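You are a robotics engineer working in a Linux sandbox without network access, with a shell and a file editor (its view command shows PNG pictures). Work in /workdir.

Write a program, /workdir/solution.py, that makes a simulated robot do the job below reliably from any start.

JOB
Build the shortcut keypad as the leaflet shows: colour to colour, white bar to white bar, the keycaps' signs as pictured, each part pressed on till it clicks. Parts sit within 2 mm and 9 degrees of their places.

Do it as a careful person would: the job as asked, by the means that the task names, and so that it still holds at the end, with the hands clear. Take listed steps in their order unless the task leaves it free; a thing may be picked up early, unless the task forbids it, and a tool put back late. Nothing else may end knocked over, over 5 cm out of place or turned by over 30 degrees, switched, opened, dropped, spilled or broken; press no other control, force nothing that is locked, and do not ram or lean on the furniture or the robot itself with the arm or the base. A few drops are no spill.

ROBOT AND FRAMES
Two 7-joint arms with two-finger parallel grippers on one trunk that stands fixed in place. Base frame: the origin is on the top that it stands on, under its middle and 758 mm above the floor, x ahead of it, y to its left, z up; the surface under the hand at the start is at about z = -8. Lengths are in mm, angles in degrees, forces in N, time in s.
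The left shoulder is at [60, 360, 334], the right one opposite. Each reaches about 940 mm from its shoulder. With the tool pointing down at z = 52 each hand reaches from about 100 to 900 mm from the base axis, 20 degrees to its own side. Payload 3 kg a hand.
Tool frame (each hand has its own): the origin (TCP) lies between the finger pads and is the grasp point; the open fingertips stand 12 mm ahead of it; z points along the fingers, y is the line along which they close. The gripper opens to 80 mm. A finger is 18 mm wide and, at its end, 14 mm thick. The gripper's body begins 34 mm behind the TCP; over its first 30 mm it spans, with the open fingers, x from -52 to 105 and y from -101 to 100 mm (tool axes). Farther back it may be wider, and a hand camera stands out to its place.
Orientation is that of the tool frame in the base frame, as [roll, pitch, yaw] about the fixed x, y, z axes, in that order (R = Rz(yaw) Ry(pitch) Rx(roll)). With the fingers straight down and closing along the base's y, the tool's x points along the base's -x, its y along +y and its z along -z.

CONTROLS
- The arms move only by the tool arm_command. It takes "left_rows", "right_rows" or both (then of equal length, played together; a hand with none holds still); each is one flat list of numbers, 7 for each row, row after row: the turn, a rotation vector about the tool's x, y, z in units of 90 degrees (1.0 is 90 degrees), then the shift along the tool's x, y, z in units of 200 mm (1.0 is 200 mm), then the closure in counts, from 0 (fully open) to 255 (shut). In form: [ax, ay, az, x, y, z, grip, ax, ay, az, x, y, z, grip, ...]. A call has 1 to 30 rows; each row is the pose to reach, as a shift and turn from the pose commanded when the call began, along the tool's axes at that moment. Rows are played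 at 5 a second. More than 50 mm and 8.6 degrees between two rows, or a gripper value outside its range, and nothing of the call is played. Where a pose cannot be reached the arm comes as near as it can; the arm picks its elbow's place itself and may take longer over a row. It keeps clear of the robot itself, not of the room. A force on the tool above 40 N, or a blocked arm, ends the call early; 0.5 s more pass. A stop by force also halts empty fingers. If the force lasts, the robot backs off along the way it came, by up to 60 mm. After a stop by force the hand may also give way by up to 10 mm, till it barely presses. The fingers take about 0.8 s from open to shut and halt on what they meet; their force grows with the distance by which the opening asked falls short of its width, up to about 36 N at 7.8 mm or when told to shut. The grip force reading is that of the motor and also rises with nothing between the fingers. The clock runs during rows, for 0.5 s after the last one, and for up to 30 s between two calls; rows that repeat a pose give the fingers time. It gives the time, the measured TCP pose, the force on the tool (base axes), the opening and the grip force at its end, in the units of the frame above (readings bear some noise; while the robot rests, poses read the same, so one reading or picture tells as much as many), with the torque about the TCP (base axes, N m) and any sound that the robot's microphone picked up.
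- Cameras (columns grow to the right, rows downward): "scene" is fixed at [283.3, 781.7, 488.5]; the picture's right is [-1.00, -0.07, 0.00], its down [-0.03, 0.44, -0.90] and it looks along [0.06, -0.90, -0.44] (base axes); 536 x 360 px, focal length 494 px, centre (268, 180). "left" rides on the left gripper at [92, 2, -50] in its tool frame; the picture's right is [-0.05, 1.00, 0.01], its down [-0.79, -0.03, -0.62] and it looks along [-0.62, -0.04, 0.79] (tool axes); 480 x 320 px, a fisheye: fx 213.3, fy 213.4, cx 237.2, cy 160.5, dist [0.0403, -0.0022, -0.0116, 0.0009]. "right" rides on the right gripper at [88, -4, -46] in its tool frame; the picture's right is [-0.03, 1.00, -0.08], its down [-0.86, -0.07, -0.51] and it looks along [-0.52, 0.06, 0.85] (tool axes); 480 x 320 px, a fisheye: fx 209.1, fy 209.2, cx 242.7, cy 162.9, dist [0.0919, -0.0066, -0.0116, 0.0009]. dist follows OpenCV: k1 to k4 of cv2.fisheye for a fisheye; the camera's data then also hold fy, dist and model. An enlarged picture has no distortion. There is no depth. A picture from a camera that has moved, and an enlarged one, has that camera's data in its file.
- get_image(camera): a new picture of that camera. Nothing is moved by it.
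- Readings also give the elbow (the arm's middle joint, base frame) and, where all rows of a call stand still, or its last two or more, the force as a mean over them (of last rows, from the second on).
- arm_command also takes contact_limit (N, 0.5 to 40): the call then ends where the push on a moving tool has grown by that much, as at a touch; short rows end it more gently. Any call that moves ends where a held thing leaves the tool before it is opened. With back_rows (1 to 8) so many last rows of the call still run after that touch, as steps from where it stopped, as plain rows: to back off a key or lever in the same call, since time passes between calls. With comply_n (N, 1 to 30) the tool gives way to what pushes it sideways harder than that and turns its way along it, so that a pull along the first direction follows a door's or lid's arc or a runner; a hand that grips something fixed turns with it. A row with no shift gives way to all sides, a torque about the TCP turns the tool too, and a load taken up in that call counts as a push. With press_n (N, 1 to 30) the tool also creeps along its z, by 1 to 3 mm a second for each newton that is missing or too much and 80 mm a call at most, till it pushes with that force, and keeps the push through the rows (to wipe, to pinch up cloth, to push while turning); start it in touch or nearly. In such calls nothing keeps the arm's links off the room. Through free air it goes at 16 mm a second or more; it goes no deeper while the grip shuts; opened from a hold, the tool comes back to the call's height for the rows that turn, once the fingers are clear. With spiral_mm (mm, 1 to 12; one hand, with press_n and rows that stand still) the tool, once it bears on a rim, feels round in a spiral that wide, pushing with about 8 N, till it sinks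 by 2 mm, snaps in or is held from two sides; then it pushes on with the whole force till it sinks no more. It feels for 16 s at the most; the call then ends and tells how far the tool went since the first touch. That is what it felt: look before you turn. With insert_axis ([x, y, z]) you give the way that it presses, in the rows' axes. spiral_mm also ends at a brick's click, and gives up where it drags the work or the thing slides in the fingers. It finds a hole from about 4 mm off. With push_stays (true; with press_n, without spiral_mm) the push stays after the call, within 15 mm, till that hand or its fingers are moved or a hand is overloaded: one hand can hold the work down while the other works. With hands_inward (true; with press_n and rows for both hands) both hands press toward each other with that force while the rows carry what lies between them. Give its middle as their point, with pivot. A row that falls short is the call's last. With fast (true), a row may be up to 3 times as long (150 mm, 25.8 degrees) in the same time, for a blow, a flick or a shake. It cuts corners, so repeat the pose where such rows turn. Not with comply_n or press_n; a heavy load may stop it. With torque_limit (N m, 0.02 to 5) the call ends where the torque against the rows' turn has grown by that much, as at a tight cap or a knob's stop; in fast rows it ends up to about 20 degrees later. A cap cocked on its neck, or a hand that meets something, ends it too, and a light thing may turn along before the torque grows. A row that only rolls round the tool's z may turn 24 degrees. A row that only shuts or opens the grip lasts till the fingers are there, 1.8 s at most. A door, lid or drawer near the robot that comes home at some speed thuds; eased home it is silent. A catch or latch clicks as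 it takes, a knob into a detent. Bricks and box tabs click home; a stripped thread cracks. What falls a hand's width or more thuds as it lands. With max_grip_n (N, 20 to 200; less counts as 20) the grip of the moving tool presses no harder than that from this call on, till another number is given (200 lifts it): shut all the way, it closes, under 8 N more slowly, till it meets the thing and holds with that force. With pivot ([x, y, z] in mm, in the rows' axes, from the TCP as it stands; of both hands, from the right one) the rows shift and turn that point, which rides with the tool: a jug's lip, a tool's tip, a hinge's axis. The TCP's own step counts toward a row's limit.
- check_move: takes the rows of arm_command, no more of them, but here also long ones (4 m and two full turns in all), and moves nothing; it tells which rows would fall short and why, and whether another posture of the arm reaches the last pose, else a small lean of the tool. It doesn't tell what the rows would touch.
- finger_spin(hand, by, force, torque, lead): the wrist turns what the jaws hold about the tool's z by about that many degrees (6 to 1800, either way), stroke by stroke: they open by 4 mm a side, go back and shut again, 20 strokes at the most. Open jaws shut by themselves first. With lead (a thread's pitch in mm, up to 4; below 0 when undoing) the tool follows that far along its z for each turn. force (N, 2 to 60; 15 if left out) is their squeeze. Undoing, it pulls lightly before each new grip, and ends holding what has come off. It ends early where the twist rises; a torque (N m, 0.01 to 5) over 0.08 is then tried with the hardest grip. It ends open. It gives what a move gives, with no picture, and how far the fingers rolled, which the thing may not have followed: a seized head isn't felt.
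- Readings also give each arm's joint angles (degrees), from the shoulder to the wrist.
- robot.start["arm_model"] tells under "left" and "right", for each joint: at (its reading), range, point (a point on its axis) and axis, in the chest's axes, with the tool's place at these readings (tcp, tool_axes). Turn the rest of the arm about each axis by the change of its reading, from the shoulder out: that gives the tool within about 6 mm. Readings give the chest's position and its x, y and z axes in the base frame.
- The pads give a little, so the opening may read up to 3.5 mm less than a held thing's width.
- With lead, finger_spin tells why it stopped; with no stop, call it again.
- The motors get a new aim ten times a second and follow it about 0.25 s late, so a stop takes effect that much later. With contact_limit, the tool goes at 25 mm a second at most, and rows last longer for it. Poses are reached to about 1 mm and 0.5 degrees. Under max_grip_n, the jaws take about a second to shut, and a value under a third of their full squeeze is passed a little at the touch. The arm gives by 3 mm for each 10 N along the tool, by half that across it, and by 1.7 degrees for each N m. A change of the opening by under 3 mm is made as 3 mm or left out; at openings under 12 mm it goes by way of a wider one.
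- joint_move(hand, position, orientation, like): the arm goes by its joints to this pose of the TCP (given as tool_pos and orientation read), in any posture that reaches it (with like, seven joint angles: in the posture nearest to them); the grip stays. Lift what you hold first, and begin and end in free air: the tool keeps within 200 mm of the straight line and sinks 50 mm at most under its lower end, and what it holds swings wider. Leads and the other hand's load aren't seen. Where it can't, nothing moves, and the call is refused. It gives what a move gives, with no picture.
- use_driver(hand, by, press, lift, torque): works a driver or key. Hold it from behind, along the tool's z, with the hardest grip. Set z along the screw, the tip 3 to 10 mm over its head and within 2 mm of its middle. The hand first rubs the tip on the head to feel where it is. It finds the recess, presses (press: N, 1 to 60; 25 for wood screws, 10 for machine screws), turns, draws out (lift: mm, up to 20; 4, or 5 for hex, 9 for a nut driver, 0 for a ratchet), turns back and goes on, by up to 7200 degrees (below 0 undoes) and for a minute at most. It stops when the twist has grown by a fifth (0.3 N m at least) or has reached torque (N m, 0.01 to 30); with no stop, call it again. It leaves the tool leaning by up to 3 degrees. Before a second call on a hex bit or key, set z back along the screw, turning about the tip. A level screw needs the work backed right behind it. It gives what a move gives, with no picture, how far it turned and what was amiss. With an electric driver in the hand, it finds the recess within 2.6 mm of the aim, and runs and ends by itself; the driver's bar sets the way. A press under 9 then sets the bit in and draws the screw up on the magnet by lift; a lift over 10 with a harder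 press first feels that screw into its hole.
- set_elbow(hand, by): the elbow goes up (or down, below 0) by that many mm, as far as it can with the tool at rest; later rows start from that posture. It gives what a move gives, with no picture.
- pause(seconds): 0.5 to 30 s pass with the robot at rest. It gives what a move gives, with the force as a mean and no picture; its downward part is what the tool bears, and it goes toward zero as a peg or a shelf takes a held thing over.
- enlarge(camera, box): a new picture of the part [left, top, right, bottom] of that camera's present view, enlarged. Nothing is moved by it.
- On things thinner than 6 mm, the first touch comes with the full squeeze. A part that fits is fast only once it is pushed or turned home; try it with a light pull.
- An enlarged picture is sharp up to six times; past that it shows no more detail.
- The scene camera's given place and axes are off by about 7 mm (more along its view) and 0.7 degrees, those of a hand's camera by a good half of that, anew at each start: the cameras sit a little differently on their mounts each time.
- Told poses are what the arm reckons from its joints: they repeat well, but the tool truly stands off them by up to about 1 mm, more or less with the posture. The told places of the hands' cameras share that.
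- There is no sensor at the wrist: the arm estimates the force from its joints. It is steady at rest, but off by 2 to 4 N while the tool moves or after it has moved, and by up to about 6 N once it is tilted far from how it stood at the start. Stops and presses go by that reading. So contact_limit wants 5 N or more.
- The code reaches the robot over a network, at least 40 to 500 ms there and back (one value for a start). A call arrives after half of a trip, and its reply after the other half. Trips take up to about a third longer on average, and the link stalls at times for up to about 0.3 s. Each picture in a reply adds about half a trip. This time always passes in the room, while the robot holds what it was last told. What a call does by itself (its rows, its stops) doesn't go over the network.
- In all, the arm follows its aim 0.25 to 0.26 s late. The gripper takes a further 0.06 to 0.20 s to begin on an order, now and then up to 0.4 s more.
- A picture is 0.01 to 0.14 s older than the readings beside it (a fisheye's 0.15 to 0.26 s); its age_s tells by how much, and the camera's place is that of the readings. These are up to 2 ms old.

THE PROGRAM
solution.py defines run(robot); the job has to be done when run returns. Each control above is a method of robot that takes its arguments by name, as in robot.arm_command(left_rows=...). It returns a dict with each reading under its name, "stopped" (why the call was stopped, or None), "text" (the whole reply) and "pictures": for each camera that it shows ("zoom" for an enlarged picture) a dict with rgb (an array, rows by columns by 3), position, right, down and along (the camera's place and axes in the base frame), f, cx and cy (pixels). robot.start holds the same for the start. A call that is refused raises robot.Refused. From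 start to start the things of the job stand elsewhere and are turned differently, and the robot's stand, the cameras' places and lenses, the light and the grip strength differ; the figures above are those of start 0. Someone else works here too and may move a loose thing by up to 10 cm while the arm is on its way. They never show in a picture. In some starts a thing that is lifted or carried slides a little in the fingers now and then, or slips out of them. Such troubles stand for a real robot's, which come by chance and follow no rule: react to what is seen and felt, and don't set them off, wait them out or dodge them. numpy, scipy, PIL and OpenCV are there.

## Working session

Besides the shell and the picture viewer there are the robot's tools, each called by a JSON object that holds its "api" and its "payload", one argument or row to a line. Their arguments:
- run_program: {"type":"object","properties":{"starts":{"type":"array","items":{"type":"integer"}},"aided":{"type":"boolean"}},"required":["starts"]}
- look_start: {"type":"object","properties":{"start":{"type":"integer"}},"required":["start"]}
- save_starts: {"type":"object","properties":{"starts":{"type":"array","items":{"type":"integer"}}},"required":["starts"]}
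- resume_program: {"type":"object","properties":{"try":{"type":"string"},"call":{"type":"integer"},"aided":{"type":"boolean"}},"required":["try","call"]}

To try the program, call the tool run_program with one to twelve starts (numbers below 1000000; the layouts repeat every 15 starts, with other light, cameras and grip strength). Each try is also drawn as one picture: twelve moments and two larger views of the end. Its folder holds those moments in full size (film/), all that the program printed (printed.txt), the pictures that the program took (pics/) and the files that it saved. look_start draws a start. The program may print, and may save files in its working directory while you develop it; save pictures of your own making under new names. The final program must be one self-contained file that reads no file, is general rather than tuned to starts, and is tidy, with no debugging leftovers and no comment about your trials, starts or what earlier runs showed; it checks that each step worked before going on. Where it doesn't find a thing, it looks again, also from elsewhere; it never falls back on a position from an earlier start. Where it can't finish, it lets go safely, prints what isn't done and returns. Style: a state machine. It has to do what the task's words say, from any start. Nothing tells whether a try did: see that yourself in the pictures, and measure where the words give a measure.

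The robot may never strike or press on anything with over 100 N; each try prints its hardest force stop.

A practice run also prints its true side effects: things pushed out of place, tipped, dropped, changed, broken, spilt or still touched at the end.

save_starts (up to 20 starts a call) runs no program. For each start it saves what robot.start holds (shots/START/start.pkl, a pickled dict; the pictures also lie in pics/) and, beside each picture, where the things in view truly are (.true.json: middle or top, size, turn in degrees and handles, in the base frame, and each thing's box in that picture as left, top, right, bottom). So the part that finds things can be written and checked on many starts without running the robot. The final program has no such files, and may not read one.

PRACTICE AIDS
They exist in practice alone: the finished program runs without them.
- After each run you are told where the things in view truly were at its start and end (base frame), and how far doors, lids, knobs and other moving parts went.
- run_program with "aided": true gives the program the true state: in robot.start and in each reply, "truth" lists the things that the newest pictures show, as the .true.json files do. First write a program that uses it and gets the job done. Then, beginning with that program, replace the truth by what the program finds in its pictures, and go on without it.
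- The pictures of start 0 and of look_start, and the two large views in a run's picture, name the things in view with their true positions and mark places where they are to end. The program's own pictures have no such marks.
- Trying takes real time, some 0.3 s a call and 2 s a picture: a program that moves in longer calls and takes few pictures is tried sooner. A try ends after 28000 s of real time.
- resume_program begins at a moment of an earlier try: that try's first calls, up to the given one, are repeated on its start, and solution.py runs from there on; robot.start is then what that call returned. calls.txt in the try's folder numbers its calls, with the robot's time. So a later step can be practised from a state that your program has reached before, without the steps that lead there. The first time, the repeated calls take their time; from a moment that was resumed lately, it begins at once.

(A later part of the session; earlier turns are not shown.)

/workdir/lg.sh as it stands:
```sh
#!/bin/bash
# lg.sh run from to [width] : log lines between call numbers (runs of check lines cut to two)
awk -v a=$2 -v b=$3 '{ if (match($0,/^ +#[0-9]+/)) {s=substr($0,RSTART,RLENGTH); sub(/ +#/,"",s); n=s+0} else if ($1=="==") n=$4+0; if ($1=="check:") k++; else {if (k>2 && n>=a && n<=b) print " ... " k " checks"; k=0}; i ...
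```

View /workdir/runs/065_start196/film.png

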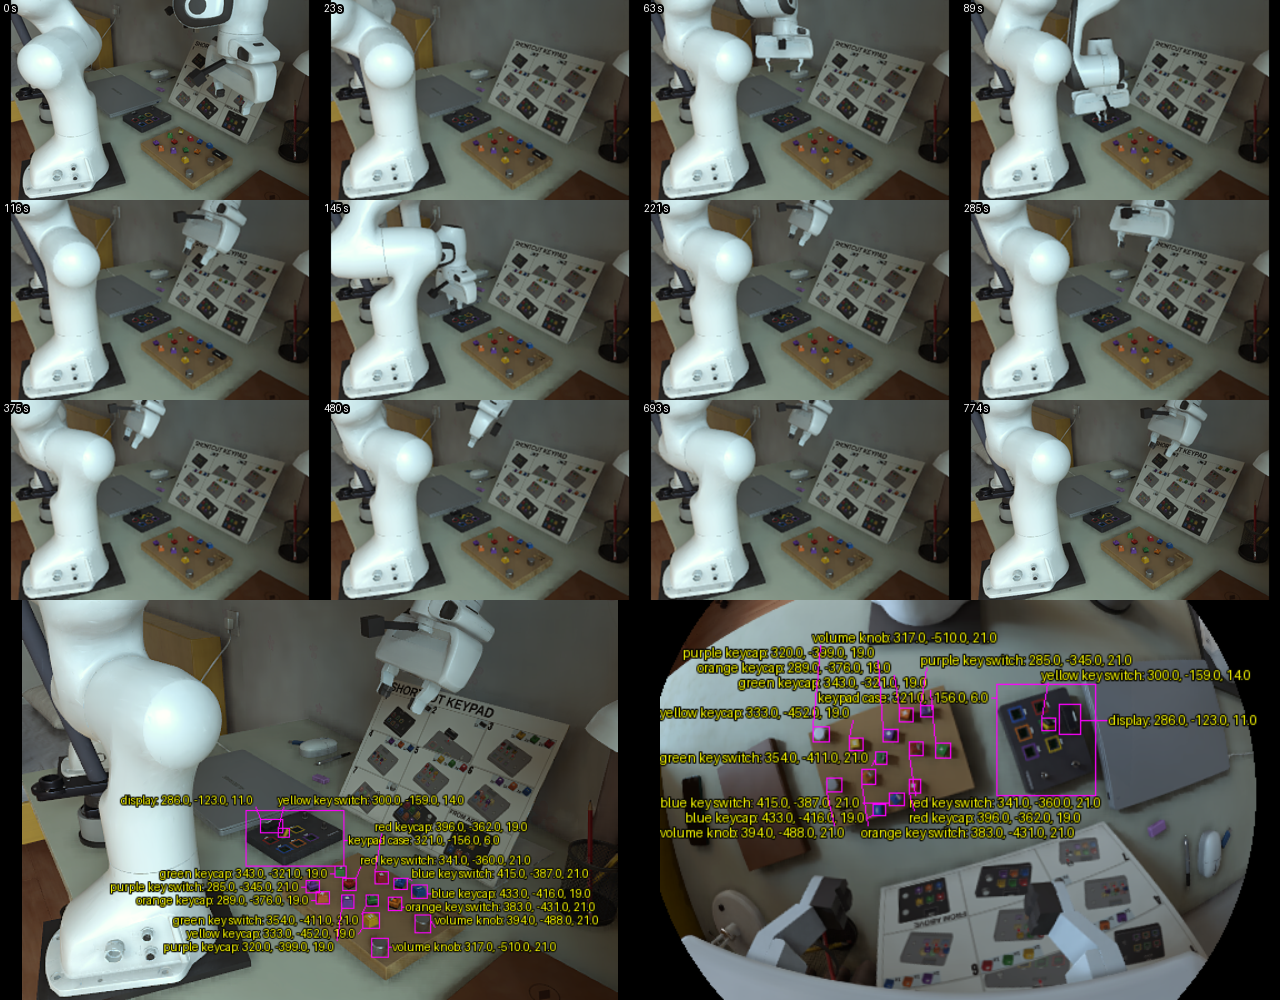

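```bash
cd /workdir && ./lg.sh 065_start196 120 168 220 | head -90; ls runs/065_start196/pics | sed -n 30,50p
```

```text
 #122 19r [345.1, -284.6, 97.6] Fz -1.4 gap 24.0 [ 64 -13 -62 172 -41 18 -101] E[ 111 -421 651]
 find_loose v33 yellow switch q=0.94 [ 385. -314.39 14.08][ 0. 0. 143.1] d [ 0.21 -0.34 0. ][0. 0. 0.2] hue 0.00 tilt 0 under 3.6
 #126 6r [384.7, -314.4, 48.2] Fz 0.9 gap 24.0 [ 46 12 -27 164 44 8 -167] E[ 182 -287 628]
 find_loose v34 yellow switch q=0.97 [ 384.73 -314.73 14.08][ 0. 0. 143.1] d [0.01 0.43 0. ][ 0. 0. -0.] hue 0.00 tilt 0 under 3.6
== grip call 127 t=170 real=207 right yellow switch
 CENTRE 0.6 [ 384.73 -314.73 32.43] calls 0 first [-0.03 0.33] left [-0.03 0.33]
 #129 10r {'contact_limit': 8} [384.3, -314.5, 32.0] Fz 1.4 gap 24.0 
 #130 2r [384.3, -314.5, 32.0] Fz 1.7 gap 14.0 
 #131 3r [384.2, -314.3, 55.6] Fz -1.1 gap 14.0 
== carry call 131 t=176 real=213 right yellow switch
 #133 19r [330.2, -148.2, 53.4] Fz 0.2 gap 14.0 [ 99 17 -48 160 57 15 -23] E[ 96 -206 620]
 #134 joint_move [ 77 12 -29 162 37 10 -9] [130.1, -239.0, 629.1] stopped (right hand): the held thing left the tool; the commanded pose is now the measured one
!! Setback in carry: the yellow switch has left the fingers
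== recover call 134 t=183 real=225 right yellow switch
 #135 2r [330.1, -147.6, 55.2] Fz -0.5 gap 12.0 
== survey call 135 t=184 real=227 right yellow switch
 #138 10r [361.1, -152.0, 296.6] Fz 0.1 gap 79.5 [ 81 -22 -50 138 -1 80 37] E[ 111 -441 646]
 #139 joint_move [ 28 -14 0 138 13 82 23] [63.0, -359.0, 661.2] 
 find_loose v36 yellow switch q=0.43 [ 292.93 -157.27 22.38][-17.9 134.7 7.4] d [-13.07 4.37 8.31][-17.9 134.7 7.4] hue 0.01 tilt 136 under -0.3
 find_loose v36 yellow switch q=0.22 [ 338.1 -179.66 32.75][133.9 24.4 10.6] d [-1.9 5.98 18.68][133.9 24.4 10.6] hue 0.25 tilt 136 under 10.0
 find_loose v36 yellow switch q=0.51 [ 325.83 -143.44 22.43][ 24.3 -134.2 9.6] d [-2.16 6.2 8.35][ 24.3 -134.2 9.6] hue 0.01 tilt 136 under -0.3
 find_loose v36 yellow switch q=0.21 [ 284.36 -205.2 25.2 ][-145.2 100.2 -0.1] d [ 0.36 2.44 11.13][-145.2 100.2 -0.1] hue 0.25 tilt 176 under -0.3
 find_loose v36 yellow switch q=0.31 [ 316.3 -195.62 20.53][ -0. -0. -159.4] d [2.3 0.02 6.46][ -0. -0. -159.4] hue 0.06 tilt 0 under 10.0
 find_loose v36 yellow switch q=0.00 [ 271.64 -169.87 10.2 ][0. 0. 0.] d [-0.36 -0.23 -3.87][0. 0. 0.] hue 0.38 tilt 0 under -0.3
 find_loose v36 yellow switch q=0.26 [ 272.2 -104.56 17.78][88.9 18.3 18.2] d [ 0.21 11.08 3.71][88.9 18.3 18.2] hue 0.08 tilt 90 under -0.3
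 find_loose v37 yellow switch q=0.16 [ 348.86 -299.87 26.28][132.7 -32.4 -13.1] d [ 4.87 7.77 12.21][132.7 -32.4 -13.1] hue 0.05 tilt 136 under 3.6
 PART display True [ 286.55 -122.41 4.41][ 0. 0. 20.5]
 PART yellow switch True [ 325.83 -143.44 22.43][ 24.3 -134.2 9.6]
 PART green switch True [ 354.4 -410.98 14.07][ 0. 0. -8.1]
 PART red switch True [ 340.88 -359.65 14.07][ 0. 0. 16.4]
 PART purple switch True [ 285.03 -345.09 14.07][0. 0. 8.7]
 PART orange switch True [ 382.79 -430.64 14.07][ 0. 0. 38.3]
 PART blue switch True [ 415.48 -387.14 14.07][ 0. 0. 40.1]
 PART yellow keycap True [ 333.11 -451.83 14.07][0. 0. 9.1]
 PART green keycap True [ 342.59 -320.91 14.07][ 0. 0. 154.7]
 PART red keycap True [ 395.92 -361.51 14.07][ 0. 0. -6.3]
 PART purple keycap True [ 319.72 -399.32 14.07][ 0. 0. -15.8]
 PART orange keycap True [ 289.49 -376.06 14.07][ 0. 0. -12.7]
 PART blue keycap True [ 433.07 -416.34 14.07][0. 0. 0.9]
 PART knob True [ 394.79 -487.73 14.07][ 0. 0. -0.]
 PART knob True [ 317. -510.47 14.07][0. 0. 0.]
== approach call 142 t=190 real=304 right yellow switch
 PLAN cost 15.4 right yaw None rest [ 314.17 -435.62 20.6 ][-30.9 -74.7 -37.6] grasp 0/-89 twist 116 radius 335 hand 99 fingers [19.12 0.73]
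 #145 29r [284.3, -157.7, 62.0] Fz 3.2 gap 18.8 [ 35 4 13 171 -149 40 -5] E[ 131 -287 644]
 find_loose v38 yellow switch q=0.45 [ 324.35 -149.86 35.48][ 32. -172.8 27.9] d [11.69 -5.46 -6.89][ 16.7 -38.4 6.2] hue 0.00 tilt 162 under 10.0
!! Setback in approach: the yellow switch is not where it was
== recover call 146 t=241 real=324 right yellow switch
 #147 2r [284.3, -157.7, 62.0] Fz 3.2 gap 18.8 
== survey call 147 t=248 real=328 right yellow switch
 #150 5r [320.0, -125.6, 106.0] Fz 1.6 gap 18.8 [ 33 -3 12 165 -144 29 -14] E[ 106 -310 654]
 #153 24r [377.9, -262.9, 296.0] Fz -1.4 gap 80.0 [ 22 -18 -1 141 -7 84 -12] E[ 43 -369 660]
 find_loose v40 yellow switch q=0.41 [ 295.4 -161.13 22.42][-22.2 134.5 8.9] d [-7.35 4.95 8.34][-22.2 134.5 8.9] hue 0.00 tilt 136 under -0.3
 find_loose v40 yellow switch q=0.12 [ 342.01 -188.35 10.2 ][ 0. 0. 20.4] d [ 3.25 1.73 -3.87][ 0. 0. 20.4] hue 0.25 tilt 0 under -0.3
 find_loose v40 yellow switch q=0.38 [ 326.72 -155.01 10.2 ][ 0. 0. 110.6] d [-12.03 3.07 -3.87][ 0. 0. 110.6] hue 0.02 tilt 0 under -0.3
 find_loose v41 yellow switch q=0.00 [ 270.13 -172.84 10.2 ][0. 0. 0.] d [-0.62 1.23 -3.87][0. 0. 0.] hue 0.67 tilt 0 under -0.3
 find_loose v41 yellow switch q=0.39 [ 309.08 -200.39 18.6 ][ 0. 0. 110.4] d [-3.68 -0.31 4.53][ 0. 0. 110.4] hue 0.01 tilt 0 under 8.1
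 find_loose v42 yellow switch q=0.25 [ 288.19 -211.26 20.53][ 0. 0. 20.4] d [3.44 0.82 6.46][ 0. 0. 20.4] hue 0.28 tilt 0 under 10.0
 find_loose v43 yellow switch q=0.00 [ 282.26 -231.46 10.2 ][0. 0. 0.] d [-0.5 0.62 -3.87][0. 0. 0.] hue 0.30 tilt 0 under -0.3
 find_loose v44 yellow switch q=0.00 [398.76 -14.08 14.07][0. 0. 0.] d [0. 0. 0.][0. 0. 0.] hue 1.57 tilt 0 under 3.6
 PART display True [ 286.55 -122.41 4.41][ 0. 0. 20.5]
 PART yellow switch True [ 295.4 -161.13 22.42][-22.2 134.5 8.9]
 PART green switch True [ 354.4 -410.98 14.07][ 0. 0. -8.1]
 PART red switch True [ 340.88 -359.65 14.07][ 0. 0. 16.4]
 PART purple switch True [ 285.03 -345.09 14.07][0. 0. 8.7]
 PART orange switch True [ 382.79 -430.64 14.07][ 0. 0. 38.3]
 PART blue switch True [ 415.48 -387.14 14.07][ 0. 0. 40.1]
 PART yellow keycap True [ 333.11 -451.83 14.07][0. 0. 9.1]
 PART green keycap True [ 342.59 -320.91 14.07][ 0. 0. 154.7]
 PART red keycap True [ 395.92 -361.51 14.07][ 0. 0. -6.3]
 PART purple keycap True [ 319.72 -399.32 14.07][ 0. 0. -15.8]
 PART orange keycap True [ 289.49 -376.06 14.07][ 0. 0. -12.7]
 PART blue keycap True [ 433.07 -416.34 14.07][0. 0. 0.9]
 PART knob True [ 394.79 -487.73 14.07][ 0. 0. -0.]
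 PART knob True [ 317. -510.47 14.07][0. 0. 0.]
== approach call 159 t=256 real=403 right yellow switch
 PLAN cost 12.0 right yaw None rest [ 381.03 -319.3 20.28][ 58.1 58.1 -75.8] grasp 0/56 twist 114 radius 318 hand 78 fingers [24.09 4.2 ]
 #162 25r [259.6, -174.1, 107.8] Fz -0.2 gap 24.0 [ 100 -26 -73 170 -38 38 -133] E[ 158 -463 628]
 #163 joint_move [ 24 -12 21 171 18 32 -171] [56.0, -330.1, 659.1] 
 find_loose v45 yellow switch q=0.46 [ 313.16 -154.67 26.87][ 9.6 -76.9 11.9] d [-16.68 0.42 9.92][ -3.1 146.6 5.3] hue 0.00 tilt 77 under 10.0
!! Setback in approach: the yellow switch is not where it was
== recover call 164 t=312 real=424 right yellow switch
 #165 2r [259.3, -173.8, 108.0] Fz -0.2 gap 24.0 
== survey call 165 t=318 real=429 right yellow switch
 #168 30r [374.4, -38.1, 296.1] Fz 1.2 gap 80.0 [-27 -18 59 133 42 75 47] E[ 41 -271 648]
060_zoom.png
065_zoom.json
065_zoom.png
069_zoom.json
069_zoom.png
093_zoom.json
093_zoom.png
094_zoom.json
094_zoom.png
095_zoom.json
095_zoom.png
097_zoom.json
097_zoom.png
098_zoom.json
098_zoom.png
099_zoom.json
099_zoom.png
100_zoom.json
100_zoom.png
101_zoom.json
101_zoom.png
```

```bash
cd /workdir && cat src/e_spot.py src/g_bench.py
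```

```text
# ---------------------------------------------------------------- spotting things from far

def blurred(image, sigma):
    return cv2.GaussianBlur(image, (0, 0), sigma)


class TopView:
    """A view redrawn as seen from straight above, true to size at the height z."""

    GRAIN = 2.0

    def __init__(self, view, z):
        middle = view.on_level(view.size / 2, z)[:2]
        corners = view.on_level(view.size * oblong(1, 1, 0, 0.5, 0.5)[:, :2], z)[:, :2].clip(middle - 350, middle + 350)
        x, y = np.meshgrid(*(np.arange(low, high, self.GRAIN) for low, high in zip(corners.min(0), corners.max(0))))
        self.places = np.dstack([x, y, np.full_like(x, z)])
        pixels = view.project(self.places).astype(np.float32)
        smooth = blurred(view.log, 0.4 * self.GRAIN * view.f / (view.camera[2, 3] - z))
        self.log = cv2.remap(smooth, pixels, None, cv2.INTER_LINEAR, borderMode=cv2.BORDER_REPLICATE)
        self.chroma = self.log @ CHROMA - np.median(view.log @ CHROMA, axis=(0, 1)).clip(-0.12, 0.08)
        self.valid = view.shows(pixels)

    def moved(self, image, offset):
        """At each place, what the image holds this far (mm) from it."""
        warp = np.c_[np.eye(2), -np.rint(offset[:2] / self.GRAIN)]
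        return cv2.warpAffine(image, warp, image.shape[1::-1], flags=cv2.INTER_NEAREST, borderMode=cv2.BORDER_REPLICATE)

    def peaks(self, score, least):
        score = (score * self.valid).astype(np.float32)
        return list(zip(*np.nonzero((score >= cv2.dilate(score, np.ones((15, 15)))) & (score > least))))

    def ring(self, radius):
        """At each place, how much of an edge runs round it at this radius."""
        edges = edge_maps(self.log, [None])[0]
        return np.mean([self.moved(edge, offset) for edge, offset in zip(edges, disc(radius, 0, sides=16))], 0)

    def cases(self):
        """(score, pose) wherever the six colours lie as on the case."""
        wanted = np.array([unit(chroma_of(colour)) for colour in SOCKETS])
        wanted = ((wanted - wanted.mean(0)) / norm(wanted - wanted.mean(0))).astype(np.float32)
        chroma, yaws, scores = blurred(self.chroma, 6 / self.GRAIN), range(0, 360, 5), []
        for yaw in yaws:
            seen = np.array([self.moved(chroma, apply(upright((0, 0, 0), yaw), (*xy, 0))) for xy in SOCKETS.values()])
            seen -= seen.mean(0)
            scores.append(np.einsum("kijc,kc->ij", seen, wanted) / np.sqrt(np.einsum("kijc,kijc->ij", seen, seen) + 0.02))
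        best, which = np.max(scores, 0), np.argmax(scores, 0)
        return [(best[at], upright(self.places[at], yaws[which[at]])) for at in self.peaks(best, 0.55)]

    def parts(self, part):
        """(score, pose) wherever a patch of the part's colour and size stands out."""
        chroma = blurred(self.chroma, 3 / self.GRAIN)
        log = blurred(self.log - 0.85 * self.log.mean(2, keepdims=True), 2.5 / self.GRAIN)
        likeness = grey = np.exp(-(norm(chroma - (-0.03, -0.06), axis=2) / 0.3) ** 2)
        if part.colour:
            paint = chroma_of(part.colour)
            likeness = np.exp(-(chroma @ (unit(paint)[::-1] * (1, -1)) / 0.17) ** 2)
            likeness *= np.clip(chroma @ paint / (0.8 * paint @ paint), 0, 1) ** 2
        if part.kind == "switch":  # a tipped one may show little but its dark base
            brightness = blurred(self.log.mean(2), 3 / self.GRAIN)
            likeness = np.maximum(likeness, grey * np.clip(blurred(brightness, 10 / self.GRAIN) - brightness, 0, 0.3))
        steps = [norm(self.moved(log, offset) - log, axis=2) for offset in disc(part.extent[0] / 2 + 6, 0, sides=12)]
        apart = np.sort(steps, axis=0)[:8].mean(0)
        apart /= apart + 0.25
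        if part.round:  # a fallen one may have the desk's colour, but has no other edges near it
            hub, rim, beyond = (self.ring(radius) for radius in (4, part.extent[0] / 2, part.extent[0]))
            apart = np.maximum((apart + rim - hub) / 2, rim - 1.5 * beyond)
        score = likeness * apart
        return [(score[at], frame(self.places[at])) for at in self.peaks(score, 0.08)]


def densest(spots, near):
    """The middle of the strongest cluster of (score, pose); those far from the point near count less."""
    places = np.array([near] + [pose[:3, 3] for _, pose in spots])
    weights = np.array([0.01] + [score for score, _ in spots]) / (1 + (norm(places - near, axis=1) / 350) ** 4)
    middle = places[((norm(places[:, None] - places, axis=2) < 110) @ weights ** 2).argmax()]
    for _ in range(2):
        middle = np.average(places, 0, weights * (norm(places - middle, axis=1) < 125))
    return middle


def stereo_points(views):
    """Points on the edges of whatever stands about, by matching views from different places."""
    greys, masks = [], []
    for view in views:
        grey = blurred(view.log.mean(2), 0.8)
        greys.append(grey - blurred(grey, 3))
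        mask = np.ones(grey.shape, np.uint8)
        corners = view.pixels(apply(inv(view.mount.true), finger_shape(view.gap).corners))
        for finger in np.split(corners.clip(-5000, 5000).astype(np.int32), 2):
            cv2.fillConvexPoly(mask, cv2.convexHull(finger), 0)
        masks.append(cv2.erode(mask, np.ones((15, 15))))
    clouds = []
    for view, grey, mask in zip(views, greys, masks):
        texture, eye = blurred(grey ** 2, 2.5), view.camera[2, 3]
        heights = eye - 1 / np.linspace(1 / (eye + 50), 1 / (0.35 * eye), 200)
        square, costs = view.size / 2 + oblong(100, 100, 0)[:, :2], []
        for z in heights:
            misfits = []
            for other, other_grey, other_mask in zip(views, greys, masks):
                if other is not view:
                    warp = cv2.getPerspectiveTransform(np.float32(other.project(view.on_level(square, z))), np.float32(square))
                    seen = cv2.warpPerspective(np.where(other_mask, other_grey, 3), warp, grey.shape[::-1], borderValue=3)
                    misfits.append(np.minimum(blurred((seen - grey) ** 2, 2.5) / (texture + 1e-6), 1))
            costs.append(np.uint8(255 * (np.sum(misfits, 0) - np.max(misfits, 0)) / (len(misfits) - 1)))
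        rows, columns = np.nonzero((mask > 0) & (texture > 0.007 ** 2))
        costs = np.array([cost[rows, columns] for cost in costs]).T
        best = costs.argmin(1)
        rival = np.where(abs(np.arange(len(heights)) - best[:, None]) > 4, costs, 255).min(1)
        sure = (costs.min(1) < 64) & (costs.min(1) < 0.4 * rival)
        clouds.append(view.on_level(np.c_[columns, rows][sure], heights[best[sure], None]))
    points = np.vstack(clouds)
    witnesses = sum(cKDTree(cloud).query(points)[0] < 4 for cloud in clouds if len(cloud))
    return np.unique(np.rint(points[witnesses >= 2] / 3), axis=0) * 3


# ---------------------------------------------------------------- what is known of the desk

SURE, CLEAR = 0.5, 0.75
RESTING = (5, 5, 3, 0.1, 0.1, 10)
LYING = (5, 5, 3, 0.7, 0.7, 10)
LOOSE = (5, 5, 5, 3, 3, 5)
LEANING = (4, 4, 4, 10, 10, 10)


def best(fits, near=None):
    """The fit that agrees most; lying far from the pose near counts against it."""
    def merit(fit):
        step = np.eye(4) if near is None else inv(near) @ fit[0]
        return fit[1] - 0.008 * norm(turn_of(step)) - 0.008 * norm(step[:3, 3]) ** 2

    return max(fits, key=merit)


class Bench:
    def __init__(self):
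        self.case, self.board = Thing("case", case_shape()), Thing("board", board_shape())
        self.parts = leaflet_steps()
        self.size = 1.0
        self.level = 15.0
        self.touched = False
        self.room = np.zeros((0, 3))
        self.decoys, self.certain = [], None

    def points(self, pose, nominal):
        return apply(pose, np.multiply(nominal, self.size))

    def centre(self, thing):
        return self.points(thing.pose, thing.middle)

    def seat(self, part):
        return self.case.pose @ frame(part.seat * self.size)

    def floors(self):
        return self.level + self.size * np.array(FLOORS)

    def floor_under(self, point, margin):
        """The height of the board's or the case's top if the point lies over it, or within the margin of it; else of the desk."""
        for thing, z in zip((self.board, self.case), self.floors()):
            if thing.pose is None or (abs(apply(inv(thing.pose), point) / self.size - thing.middle) < thing.extent / 2 + margin)[:2].all():
                return z
        return self.floors().min()

    def underside(self, part, pose):
        return self.points(pose, part.shape.corners)[:, 2].min() - part.shape.corners[:, 2].min()

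    def laid(self, part, attitude, place):
        """The pose in which the part, turned as the attitude is, rests with its middle over the place."""
        x, y, _ = self.points(attitude, part.middle)
        return frame(np.subtract(place, (x, y, self.underside(part, attitude)))) @ attitude

    def on_desk(self, part, pose):
        return self.underside(part, pose) < self.floors().min() + 6

    def walls(self):
        return np.vstack([self.points(thing.pose, walls) for thing, walls in ((self.case, CASE_WALLS), (self.board, BOARD_WALLS))
                          if thing.pose is not None])

    def hub(self):
        """The middle of the work."""
        places = np.array([self.centre(thing) for thing in self.parts + [self.case]])
        return (places.min(0) + places.max(0)) / 2

    def place_case(self, pose):
        self.case.pose, self.case.found = upright(pose[:3, 3], yaw_of(pose)), True
        for part in self.parts:
            if part.seated:
                part.pose = self.seat(part)

    def seen(self, view, pose):
        return inv(view.camera) @ pose @ scaled(self.size)

    def blockers(self, view, thing):
        """The fingers and the other parts in the view."""
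        others = [part for part in self.parts if part.found and part is not thing
                  and view.shows(view.project(self.centre(part)), -250)]
        return [(finger_shape(view.gap), inv(view.mount.true))] + [(p.shape, self.seen(view, p.pose)) for p in others]

    def settle(self, view, thing, guess, spread, reaches=(1.2, 0.7, 0.4, 0.4)):
        """The pose near the guess that fits the view, and how well (0 to 1)."""
        pivot, idle = guess[:3, 3], guess[:3, 2] * thing.round

        def moved(x):
            return frame(pivot + x[:3], x[3:] - idle * (idle @ x[3:])) @ frame(-pivot) @ guess

        x, (agreement,) = refine([(view, thing.shape, self.blockers(view, thing))],
                                 lambda x: [self.seen(view, moved(x))], np.zeros(6), spread, reaches)
        return moved(x), agreement

    def find(self, view, thing, guesses, reach, spread, tries=1, grain=0.7):
        """Like settle, for the best of many guesses that may be up to reach mm off; a tie goes to the first guess."""
        ranked = search(view, thing.shape, [self.seen(view, guess) for guess in guesses], reach, grain,
                        self.blockers(view, thing))
        starts = []
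        for _, index, shift in ranked:
            if len(starts) < tries and not any(alike(guesses[index], start, np.inf, 40)
                                               and abs(tilt_of(guesses[index]) - tilt_of(start)) < 5 for start in starts):
                middle = self.points(guesses[index], thing.shape.table[:, :3].mean(0))
                starts.append(frame(view.on_level(view.project(middle) + shift, middle[2]) - middle) @ guesses[index])
        fits = [self.settle(view, thing, start, spread, (1.7 * grain, grain, 0.5, 0.4)) for start in starts]
        fits.append(self.settle(view, thing, guesses[0], spread, (0.7, 0.5, 0.4)))
        return max(fits, key=lambda fit: fit[1] + 0.04 * alike(fit[0], guesses[0], np.inf, 20))

    def levelled(self, view, thing, pose, by):
        """The pose moved along the line of sight till it is higher by this much."""
        middle = self.points(pose, thing.shape.table[:, :3].mean(0))
        sight = middle - view.camera[:3, 3]
        return frame(sight * by / sight[2]) @ pose

    def grounded(self, view, part, pose):
        """The pose put on the floor under it, or on another, if the view leaves that much doubt about its height."""
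        middle, underside = self.points(pose, part.middle), self.underside(part, pose)
        error = self.floor_under(middle, 0) - underside
        if abs(error) > 0.02 * norm(middle - view.camera[:3, 3]):
            error = min(self.floors() - underside, key=abs)
            error *= abs(error) < 1.8 or self.on_desk(part, pose)
        return self.levelled(view, part, pose, error)

    def fathom(self, view, part, pose, spread, near=None):
        """Settles the part from several distances, which its outline tells least; a knob, whose rims lie close, also from aside."""
        starts = [self.levelled(view, part, pose, by) for by in (0, -0.8, 0.8, -1.8, 1.8)]
        starts += [frame(aside) @ pose for aside in disc(0.9, 0, sides=6) if part.round]
        return best((self.settle(view, part, start, spread, (0.8, 0.6, 0.4, 0.4)) for start in starts), near)

    def find_loose(self, view, part, last, reach, may_have_fallen=True):
        """The part near its last pose: standing at that height, unless it fits far better lying or on another floor."""
        turns = [(0, 0, yaw_of(last) + wrap(turn, part.period)) for turn in range(0, part.period, 7)]
        on_end = [frame(turn=turn) for turn in (turns[:1] + [(180, 0, 0)] * may_have_fallen if part.round else turns)]
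        ways = [(on_end, RESTING, 4, 0), (part.lying, LYING, 12, 0.05), ([last] + part.leaning, LEANING, 6, 0.15)]
        if tilt_of(last) > TIPPED:
            ways.insert(0, ([last], LYING, 1, 0.05))
        height, fits = self.underside(part, last), [(last, 0)]
        heights = [height] + [z for z in self.floors() if abs(z - height) > 1]
        for (attitudes, spread, tries, handicap), z in itertools.product(ways, heights):
            x, y, _ = self.points(self.levelled(view, part, last, z - height), part.middle)
            guesses = [self.laid(part, attitude, (x, y, z)) for attitude in attitudes]
            pose, agreement = self.find(view, part, guesses, reach, spread, tries)
            if agreement > 0.6 * SURE:
                pose, agreement = self.fathom(view, part, pose, spread)
            fits.append((pose, agreement - handicap - self.flaws(view, part, pose)))
            if fits[-1][1] > CLEAR or not may_have_fallen:
                break
        pose, agreement = best(fits)
        pose = self.grounded(view, part, pose) if may_have_fallen else self.levelled(view, part, pose, height - pose[2, 3])
        if tilt_of(pose) < TIPPED:
            return upright(pose[:3, 3], yaw_of(pose)), agreement
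        rolls = range(0, 360, 180 if part.kind == "display" else 90)
        return min((spun(pose, roll) for roll in rolls), key=lambda same: norm(turn_of(inv(last) @ same))), agreement

    def find_again(self, view, part, reach):
        """Like find_loose; but a pose that was seen clearly holds against a view in which the part is dim or half hidden."""
        pose, agreement = self.find_loose(view, part, part.pose, reach)
        if agreement > CLEAR - 0.05:
            self.certain = pose
        elif part.pose is self.certain and not (agreement > SURE and alike(pose, part.pose, 5, 12)):
            if self.settle(view, part, part.pose, LYING)[1] > max(agreement, SURE) - 0.2:
                return part.pose, CLEAR
        return pose, agreement

    def find_held(self, view, part, held):
        """The part in the fingers, in which it may have slid and swung from its pose held."""
        last = view.tool @ held
        fits = [self.settle(view, part, last, LOOSE), self.find(view, part, [last], 2.5, LOOSE, grain=0.3)]
        if best(fits, last)[1] < CLEAR + 0.1:
            pads = frame((0, 0, FINGERTIP - 2))
            fits += [self.settle(view, part, view.tool @ pads @ frame((x, 0, z), (0, swing, 0)) @ inv(pads) @ held, LOOSE)
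                     for x in (-4, -2, 0, 2, 4) for z in (0, 2.5) for swing in (-18, -9, 0, 9, 18)]
        return self.fathom(view, part, best(fits, last)[0], LOOSE, last)

    def flaws(self, view, part, pose):
        """What it costs a fit that much of the part is out of sight, that its hue is wrong,
        that it is sunk or afloat, or that another part is in plain sight at its place."""
        outline = Outline(view, part.shape, self.seen(view, pose), self.blockers(view, part))
        middle, underside = self.points(pose, part.middle), self.underside(part, pose)
        cost = 2 * max(0.6 - outline.in_sight, 0) + 0.35 * outline.off_hue(part.colour) ** 2
        if self.board.pose is not None:
            cost += np.clip((self.floor_under(middle, -3) - 7 - underside) / 20, 0, 0.4)
            cost += np.clip((underside - 11 - self.floor_under(middle, 5)) / 40, 0, 0.15)
        for other in self.parts:
            apart = norm(view.project(self.centre(other)) - view.project(middle)) / outline.px_per_mm
            if other.seated and apart < 10:
                _, (plain,) = refine([(view, other.shape, ())], lambda x: [self.seen(view, frame(x) @ other.pose)], np.zeros(3), (2, 2, 1))
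                cost += max(plain - SURE, 0)
        return cost

    def give_up_place(self, part):
        part.found = False
        self.decoys.append(self.centre(part))

    def doubt(self, part, place):
        """What it costs a sighting to lie far from where the part should be, or where one has proved false."""
        return (norm((place - part.expected)[:2]) / 400) ** 2 + 0.15 * sum(norm((place - d)[:2]) < 12 for d in self.decoys)

    def share_out(self, parts, sightings):
        """Gives each of the parts a place of its own from the sightings, (part, merit, pose), where there is one."""
        taken = [self.centre(other) for other in self.parts if other.found and other not in parts]
        places, merits, poses = [], np.zeros((len(parts), len(sightings))), {}
        for part, merit, pose in sorted(sightings, key=lambda sighting: sighting[1]):
            middle = self.points(pose, part.middle)
            if all(norm(middle - other) > 8 for other in taken):
                column = next((k for k, place in enumerate(places) if norm(middle - place) < 10), len(places))
                places[column:column + 1] = [middle]
                merits[parts.index(part), column], poses[part, column] = merit ** 2, pose
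        columns = dict(zip(*linear_sum_assignment(-merits)))
        for row, part in enumerate(parts):
            part.found = (part, columns.get(row)) in poses
            part.pose = poses.get((part, columns.get(row)), part.pose)

    def find_board(self, view):
        """The board's outline round the parts that stand on it."""
        middle, (length, width), yaw = cv2.minAreaRect(np.float32([part.pose[:2, 3] for part in self.parts if part.found]))
        guesses = [upright((*middle, self.floors()[0]), yaw + 90 * (length < width) + wrap(turn, 30)) for turn in range(30)]
        pose, agreement = self.find(view, self.board, guesses, 35, RESTING, grain=2.0)
        self.board.pose = at_height(pose, self.floors()[0]) if agreement > 0.8 * SURE else guesses[0]

    def find_case(self, view, guess, reach, yaws):
        """The case near a rough guess, whatever its distance."""
        sight = guess[:3, 3] - view.camera[:3, 3]
        guesses = [frame(sight * farther) @ spun(guess, yaw) for yaw in yaws for farther in np.linspace(-0.12, 0.12, 9)]
        pose, _ = self.find(view, self.case, guesses, reach, (20, 20, 20, 0.5, 0.5, 5), grain=1.2)
        return self.settle(view, self.case, pose, (20, 20, 20, 1, 1, 5))

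    def track_case(self, view, reach):
        """Updates the case, and with it the camera's height, from a close view; it is lost if it isn't within reach mm."""
        pose, agreement = self.find(view, self.case, [at_height(self.case.pose, self.level)], reach, (3, 3, 0.15, 0.02, 0.02, 2))
        drift = 0.4 * np.clip(pose[2, 3] - self.level, -0.5, 0.5)
        if agreement < CLEAR:
            free, better = self.fathom(view, self.case, pose, (3, 3, 3, 0.02, 0.02, 2))
            if better > max(agreement + 0.2, SURE):
                pose, agreement, drift = free, better, free[2, 3] - self.level
        if agreement < SURE * (0.7 if alike(pose, self.case.pose, 1.2, 1) else 1):
            self.case.found = False
            raise Trouble("the case is not where it was")
        view.mount.true = raised(view.mount.true, drift)
        self.place_case(raised(pose, -drift))

    def calibrate(self, mount, sightings):
        """Finds the camera's true mount and the case's pose and size from (view, the case in that camera's frame)."""
        views, guess, sample = [view for view, _ in sightings], self.case.pose, self.case.shape.table[::10, :3]
        spread = np.r_[4, 4, 4, 0.5, 0.5, 0.5, 15, 15, 15, 9, 5, [0.3, 0.3, 0.3, 0.05, 0.05, 0.05] * len(views)]

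        def poses_of(x):
            case = guess @ upright(x[6:9], x[9]) @ scaled(1 + x[10] / 100)
            return [inv(view.tool @ frame(play[:3], play[3:]) @ mount.told @ frame(x[:3], x[3:6])) @ case
                    for view, play in zip(views, x[11:].reshape(-1, 6))]

        def misfit(x):
            offsets = [view.pixels(apply(pose, sample)) - view.pixels(apply(sighted, sample))
                       for pose, (view, sighted) in zip(poses_of(x), sightings)]
            return np.r_[3 * np.ravel(offsets), x / spread]

        x = least_squares(misfit, np.zeros(len(spread)), x_scale=spread, max_nfev=20).x
        terms = [(view, self.case.shape, self.blockers(view, self.case)) for view in views]
        x, agreements = refine(terms, poses_of, x, spread, (0.6, 0.4))
        if min(agreements) < 0.8 * SURE or abs(x[11:]).max() > 1.5:
            raise Trouble("the views of the case disagree")
        mount.true, mount.calibrated = mount.told @ frame(x[:3], x[3:6]), True
        self.size = 1 + x[10] / 100
        self.place_case(guess @ upright(x[6:9], x[9]))
        felt, self.level = self.level, self.case.pose[2, 3]
        if self.touched:
            self.correct_height(mount, felt - self.level)

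    def correct_height(self, mount, error):
        mount.true = raised(mount.true, -error)
        self.level += error
        self.place_case(raised(self.case.pose, error))

    def stand_off(self, view, part, pose):
        """How far a part seen at this pose has yet to go into its seat; None if it hasn't entered it."""
        seat = self.seat(part)
        middle = self.points(pose, part.middle)
        sight, offset = unit(middle - view.camera[:3, 3]), middle - self.points(seat, part.middle)
        offset -= sight * np.clip(offset[:2] @ sight[:2] / (sight[:2] @ sight[:2]), -2.5, 2.5)
        turn = inv(seat) @ pose
        turned = max(tilt_of(turn), 0 if part.round else abs(wrap(yaw_of(turn), part.period)))
        return offset[2] if norm(offset[:2]) < 1.2 and turned < 8 and offset[2] < part.entry else None
```

```bash
cd /workdir && python t35.py 065_start196 2 600 38 45 && cat src/c_kit.py
```

```text
# ---------------------------------------------------------------- the kit
# Sizes are nominal (mm); the kit's true size is measured. The case's frame lies in its printed marks, on the
# green socket, with x toward the knobs. A part's frame lies in its foot and is parallel to it once the part sits.

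SOCKETS = {"yellow": (31.0, 0.0), "green": (0.0, 0.0), "red": (-31.0, 0.0),
           "purple": (31.0, -40.68), "orange": (0.0, -40.68), "blue": (-31.0, -40.68)}
SLOT = (0.0, 39.6)
SHAFTS = ((72.66, 25.18), (72.66, -31.01))
FLOORS = (3.6, -0.3, -20.3, 10.1)  # the parts' board, the case's top, the desk, a seated switch's top
TIPPED = 8
LYING_TILTS = {"display": (39, 90, 180), "switch": (77, 90, 136), "keycap": (98.5, 180), "knob": (88,)}
LEANING_TILTS = (20, 42, 64, 115, 160)
MARKS = oblong(92, 114, 0, 0, 1)
CASE_TOP = oblong(144.9, 119.6, -0.3, 21.4, -4.09)
CASE_WALLS = np.vstack([flanks(CASE_TOP), *(disc(3, 12, *xy, 8) for xy in SHAFTS)])
BOARD_TOP = oblong(230.7, 163.7, 0)
BOARD_WALLS = flanks(BOARD_TOP - (0, 0, 1.5))


def board_shape():
    shape = Shape(5.0)
    shape.solid([BOARD_TOP - (0, 0, 24), BOARD_TOP], edges=False)
    shape.mark(BOARD_TOP)
    return shape


def case_shape():
    shape = Shape(3.1)
    for colour, (x, y) in SOCKETS.items():
        shape.mark(oblong(22.75, 22.75, 0, x, y), (colour, "dark"))
        shape.mark(oblong(17.93, 17.93, 0, x, y), ("dark", colour))
        shape.mark(oblong(8.8, 2.8, 0, x, y + 14.05), ("white", "dark"))
    shape.mark(oblong(15.6, 2.8, 0, 0, 52.79), ("white", "dark"))
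    shape.solid([CASE_TOP - (0, 0, 20), CASE_TOP], edges=False)
    for x, y in SHAFTS:
        shape.solid([disc(3.2, z, x, y, 8) for z in (-0.3, 12.56)], edges=False)
    return shape


def switch_shape(colour):
    shape = Shape(1.37)
    shape.solid([oblong(15.19, 15.19, 4.7), oblong(15.19, 15.19, 9.71), oblong(11.95, 11.95, 11.29)], (colour,))
    shape.solid([oblong(5.88, 5.88, 11.29), oblong(5.88, 5.88, 14.26), oblong(4.44, 4.44, 14.94)], creases=True)
    shape.plug([oblong(11.6, 11.6, 0), oblong(13.59, 13.59, 1.2), oblong(13.59, 13.59, 4.7)])
    shape.mark(oblong(11.95, 11.95, 11.29))
    shape.mark(cross(3.81, 0.91, 15.1), ("black", colour))
    shape.mark(oblong(8.76, 2.4, 11.45, 0, 4.64), ("white", colour))
    shape.mark(apply(frame((0, 7.7, 7.42), (-90, 0, 0)), oblong(8.9, 3.55, 0)), ("white", colour))
    return shape


def cap_shape(colour):
    shape, z = Shape(1.27), 11.11
    shape.solid([oblong(15.36, 15.36, 0.44), oblong(12.47, 12.47, 10.02)], (colour,), 1.0)
    signs = {"red": [oblong(5.89, 5.89, z)], "green": [np.array([[-2.17, -2.99, z], [2.81, 0, z], [-2.17, 2.99, z]])],
             "yellow": [oblong(2.07, 6.34, z, x) for x in (-1.93, 1.93)], "blue": [oblong(7.82, 2.0, z)],
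             "orange": [cross(7.85, 2.04, z)], "purple": [disc(3.22, z, sides=20)]}
    for sign in signs[colour]:
        shape.mark(sign, ("white", colour))
    shape.mark(oblong(6.2, 6.2, 0.2)[::-1])
    return shape


def knob_shape():
    shape = Shape(1.5)
    shape.solid([disc(10.2, 0), disc(10.2, 14.71), disc(9.37, 15.52)], creases=True)
    shape.mark(disc(3.05, 0, sides=16)[::-1], ("black", "dark"))
    return shape


def display_shape():
    shape = Shape((2.5, 1.25, 1.07))
    shape.solid([oblong(39.63, 18.44, z) for z in (6.68, 13.93)], None, 0.44, True)
    shape.plug([oblong(21.0, 3.6, 0), oblong(23.0, 5.6, 1.2), oblong(23.0, 5.6, 6.3)])
    shape.mark(oblong(34.88, 12.16, 14.87, 0, -1.66))
    shape.spacing = 1.37
    shape.mark(oblong(15.56, 2.8, 14.93, 0, 7.05), ("white", "dark"))
    return shape


def finger_shape(gap):
    shape = Shape(1.0)
    for side in (-1, 1):
        pad = [oblong(20, 15, z, 0, side * (gap / 2 + 7)) for z in (12.5, -6)]
        shape.solid(pad, edges=False)
        shape.solid([pad[1], oblong(26, 24, -36, 0, side * (gap / 2 + 30))], edges=False)
    return shape


class Thing:
    """Something with an edge model; pose is where it was last seen, found whether that still holds."""

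    def __init__(self, name, shape):
        self.name, self.shape = name, shape
        self.extent = np.ptp(shape.corners, axis=0)
        self.middle = shape.corners.min(0) + self.extent / 2
        self.pose = None
        self.found = self.round = False


class Part(Thing):
    """seat: its foot's place in the case's frame; period: the turn after which it looks the same;
    hold: the fingertips' height over its foot; tip: how far past its middle a leaning pad's lower corner lies;
    travel: how far it goes in from the first possible touch; entry: how far, once it is surely past the rim."""

    def __init__(self, kind, colour, shape, seat, period, hold, tip, travel):
        super().__init__(f"{colour} {kind}" if colour else kind, shape)
        self.kind, self.colour = kind, colour
        self.seat, self.period, self.hold, self.tip = np.array(seat), period, hold, tip
        self.travel, self.entry = travel, 0.88 * travel - 0.8
        self.round = period < 90
        self.seated = False
        girth = norm(shape.corners[:, :2], axis=1)
        self.waist = shape.corners[girth > girth.max() - 0.1].mean(0)
        self.expected = None
        self.lying, self.leaning = self.attitudes(LYING_TILTS[kind]), self.attitudes(LEANING_TILTS)

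    def attitudes(self, tilts):
        """The ways in which the part can be turned at these tilts."""
        return [upright((0, 0, 0), yaw) @ spun(frame(turn=(tilt, 0, 0)), roll) for tilt in tilts
                for roll in range(0, self.period if tilt < 180 else 1, 90) for yaw in range(0, 360, 12)]

    @property
    def tipped(self):
        return tilt_of(self.pose) > TIPPED


def leaflet_steps():
    """The parts in the leaflet's order: display, switches and keycaps row by row, knobs."""
    periods = {"green": 360, "yellow": 180, "blue": 180}
    return ([Part("display", None, display_shape(), (*SLOT, -6.1), 360, 7.6, 7.5, 5.8)]
            + [Part("switch", c, switch_shape(c), (*xy, -4.9), 360, 6.4, 5, 4.6) for c, xy in SOCKETS.items()]
            + [Part("keycap", c, cap_shape(c), (*xy, 6.8), periods.get(c, 90), 1.2, 0.8, 3.5) for c, xy in SOCKETS.items()]
            + [Part("knob", None, knob_shape(), (*xy, 2.45), 30, 7.0, 8.8, 10.3) for xy in SHAFTS])
```

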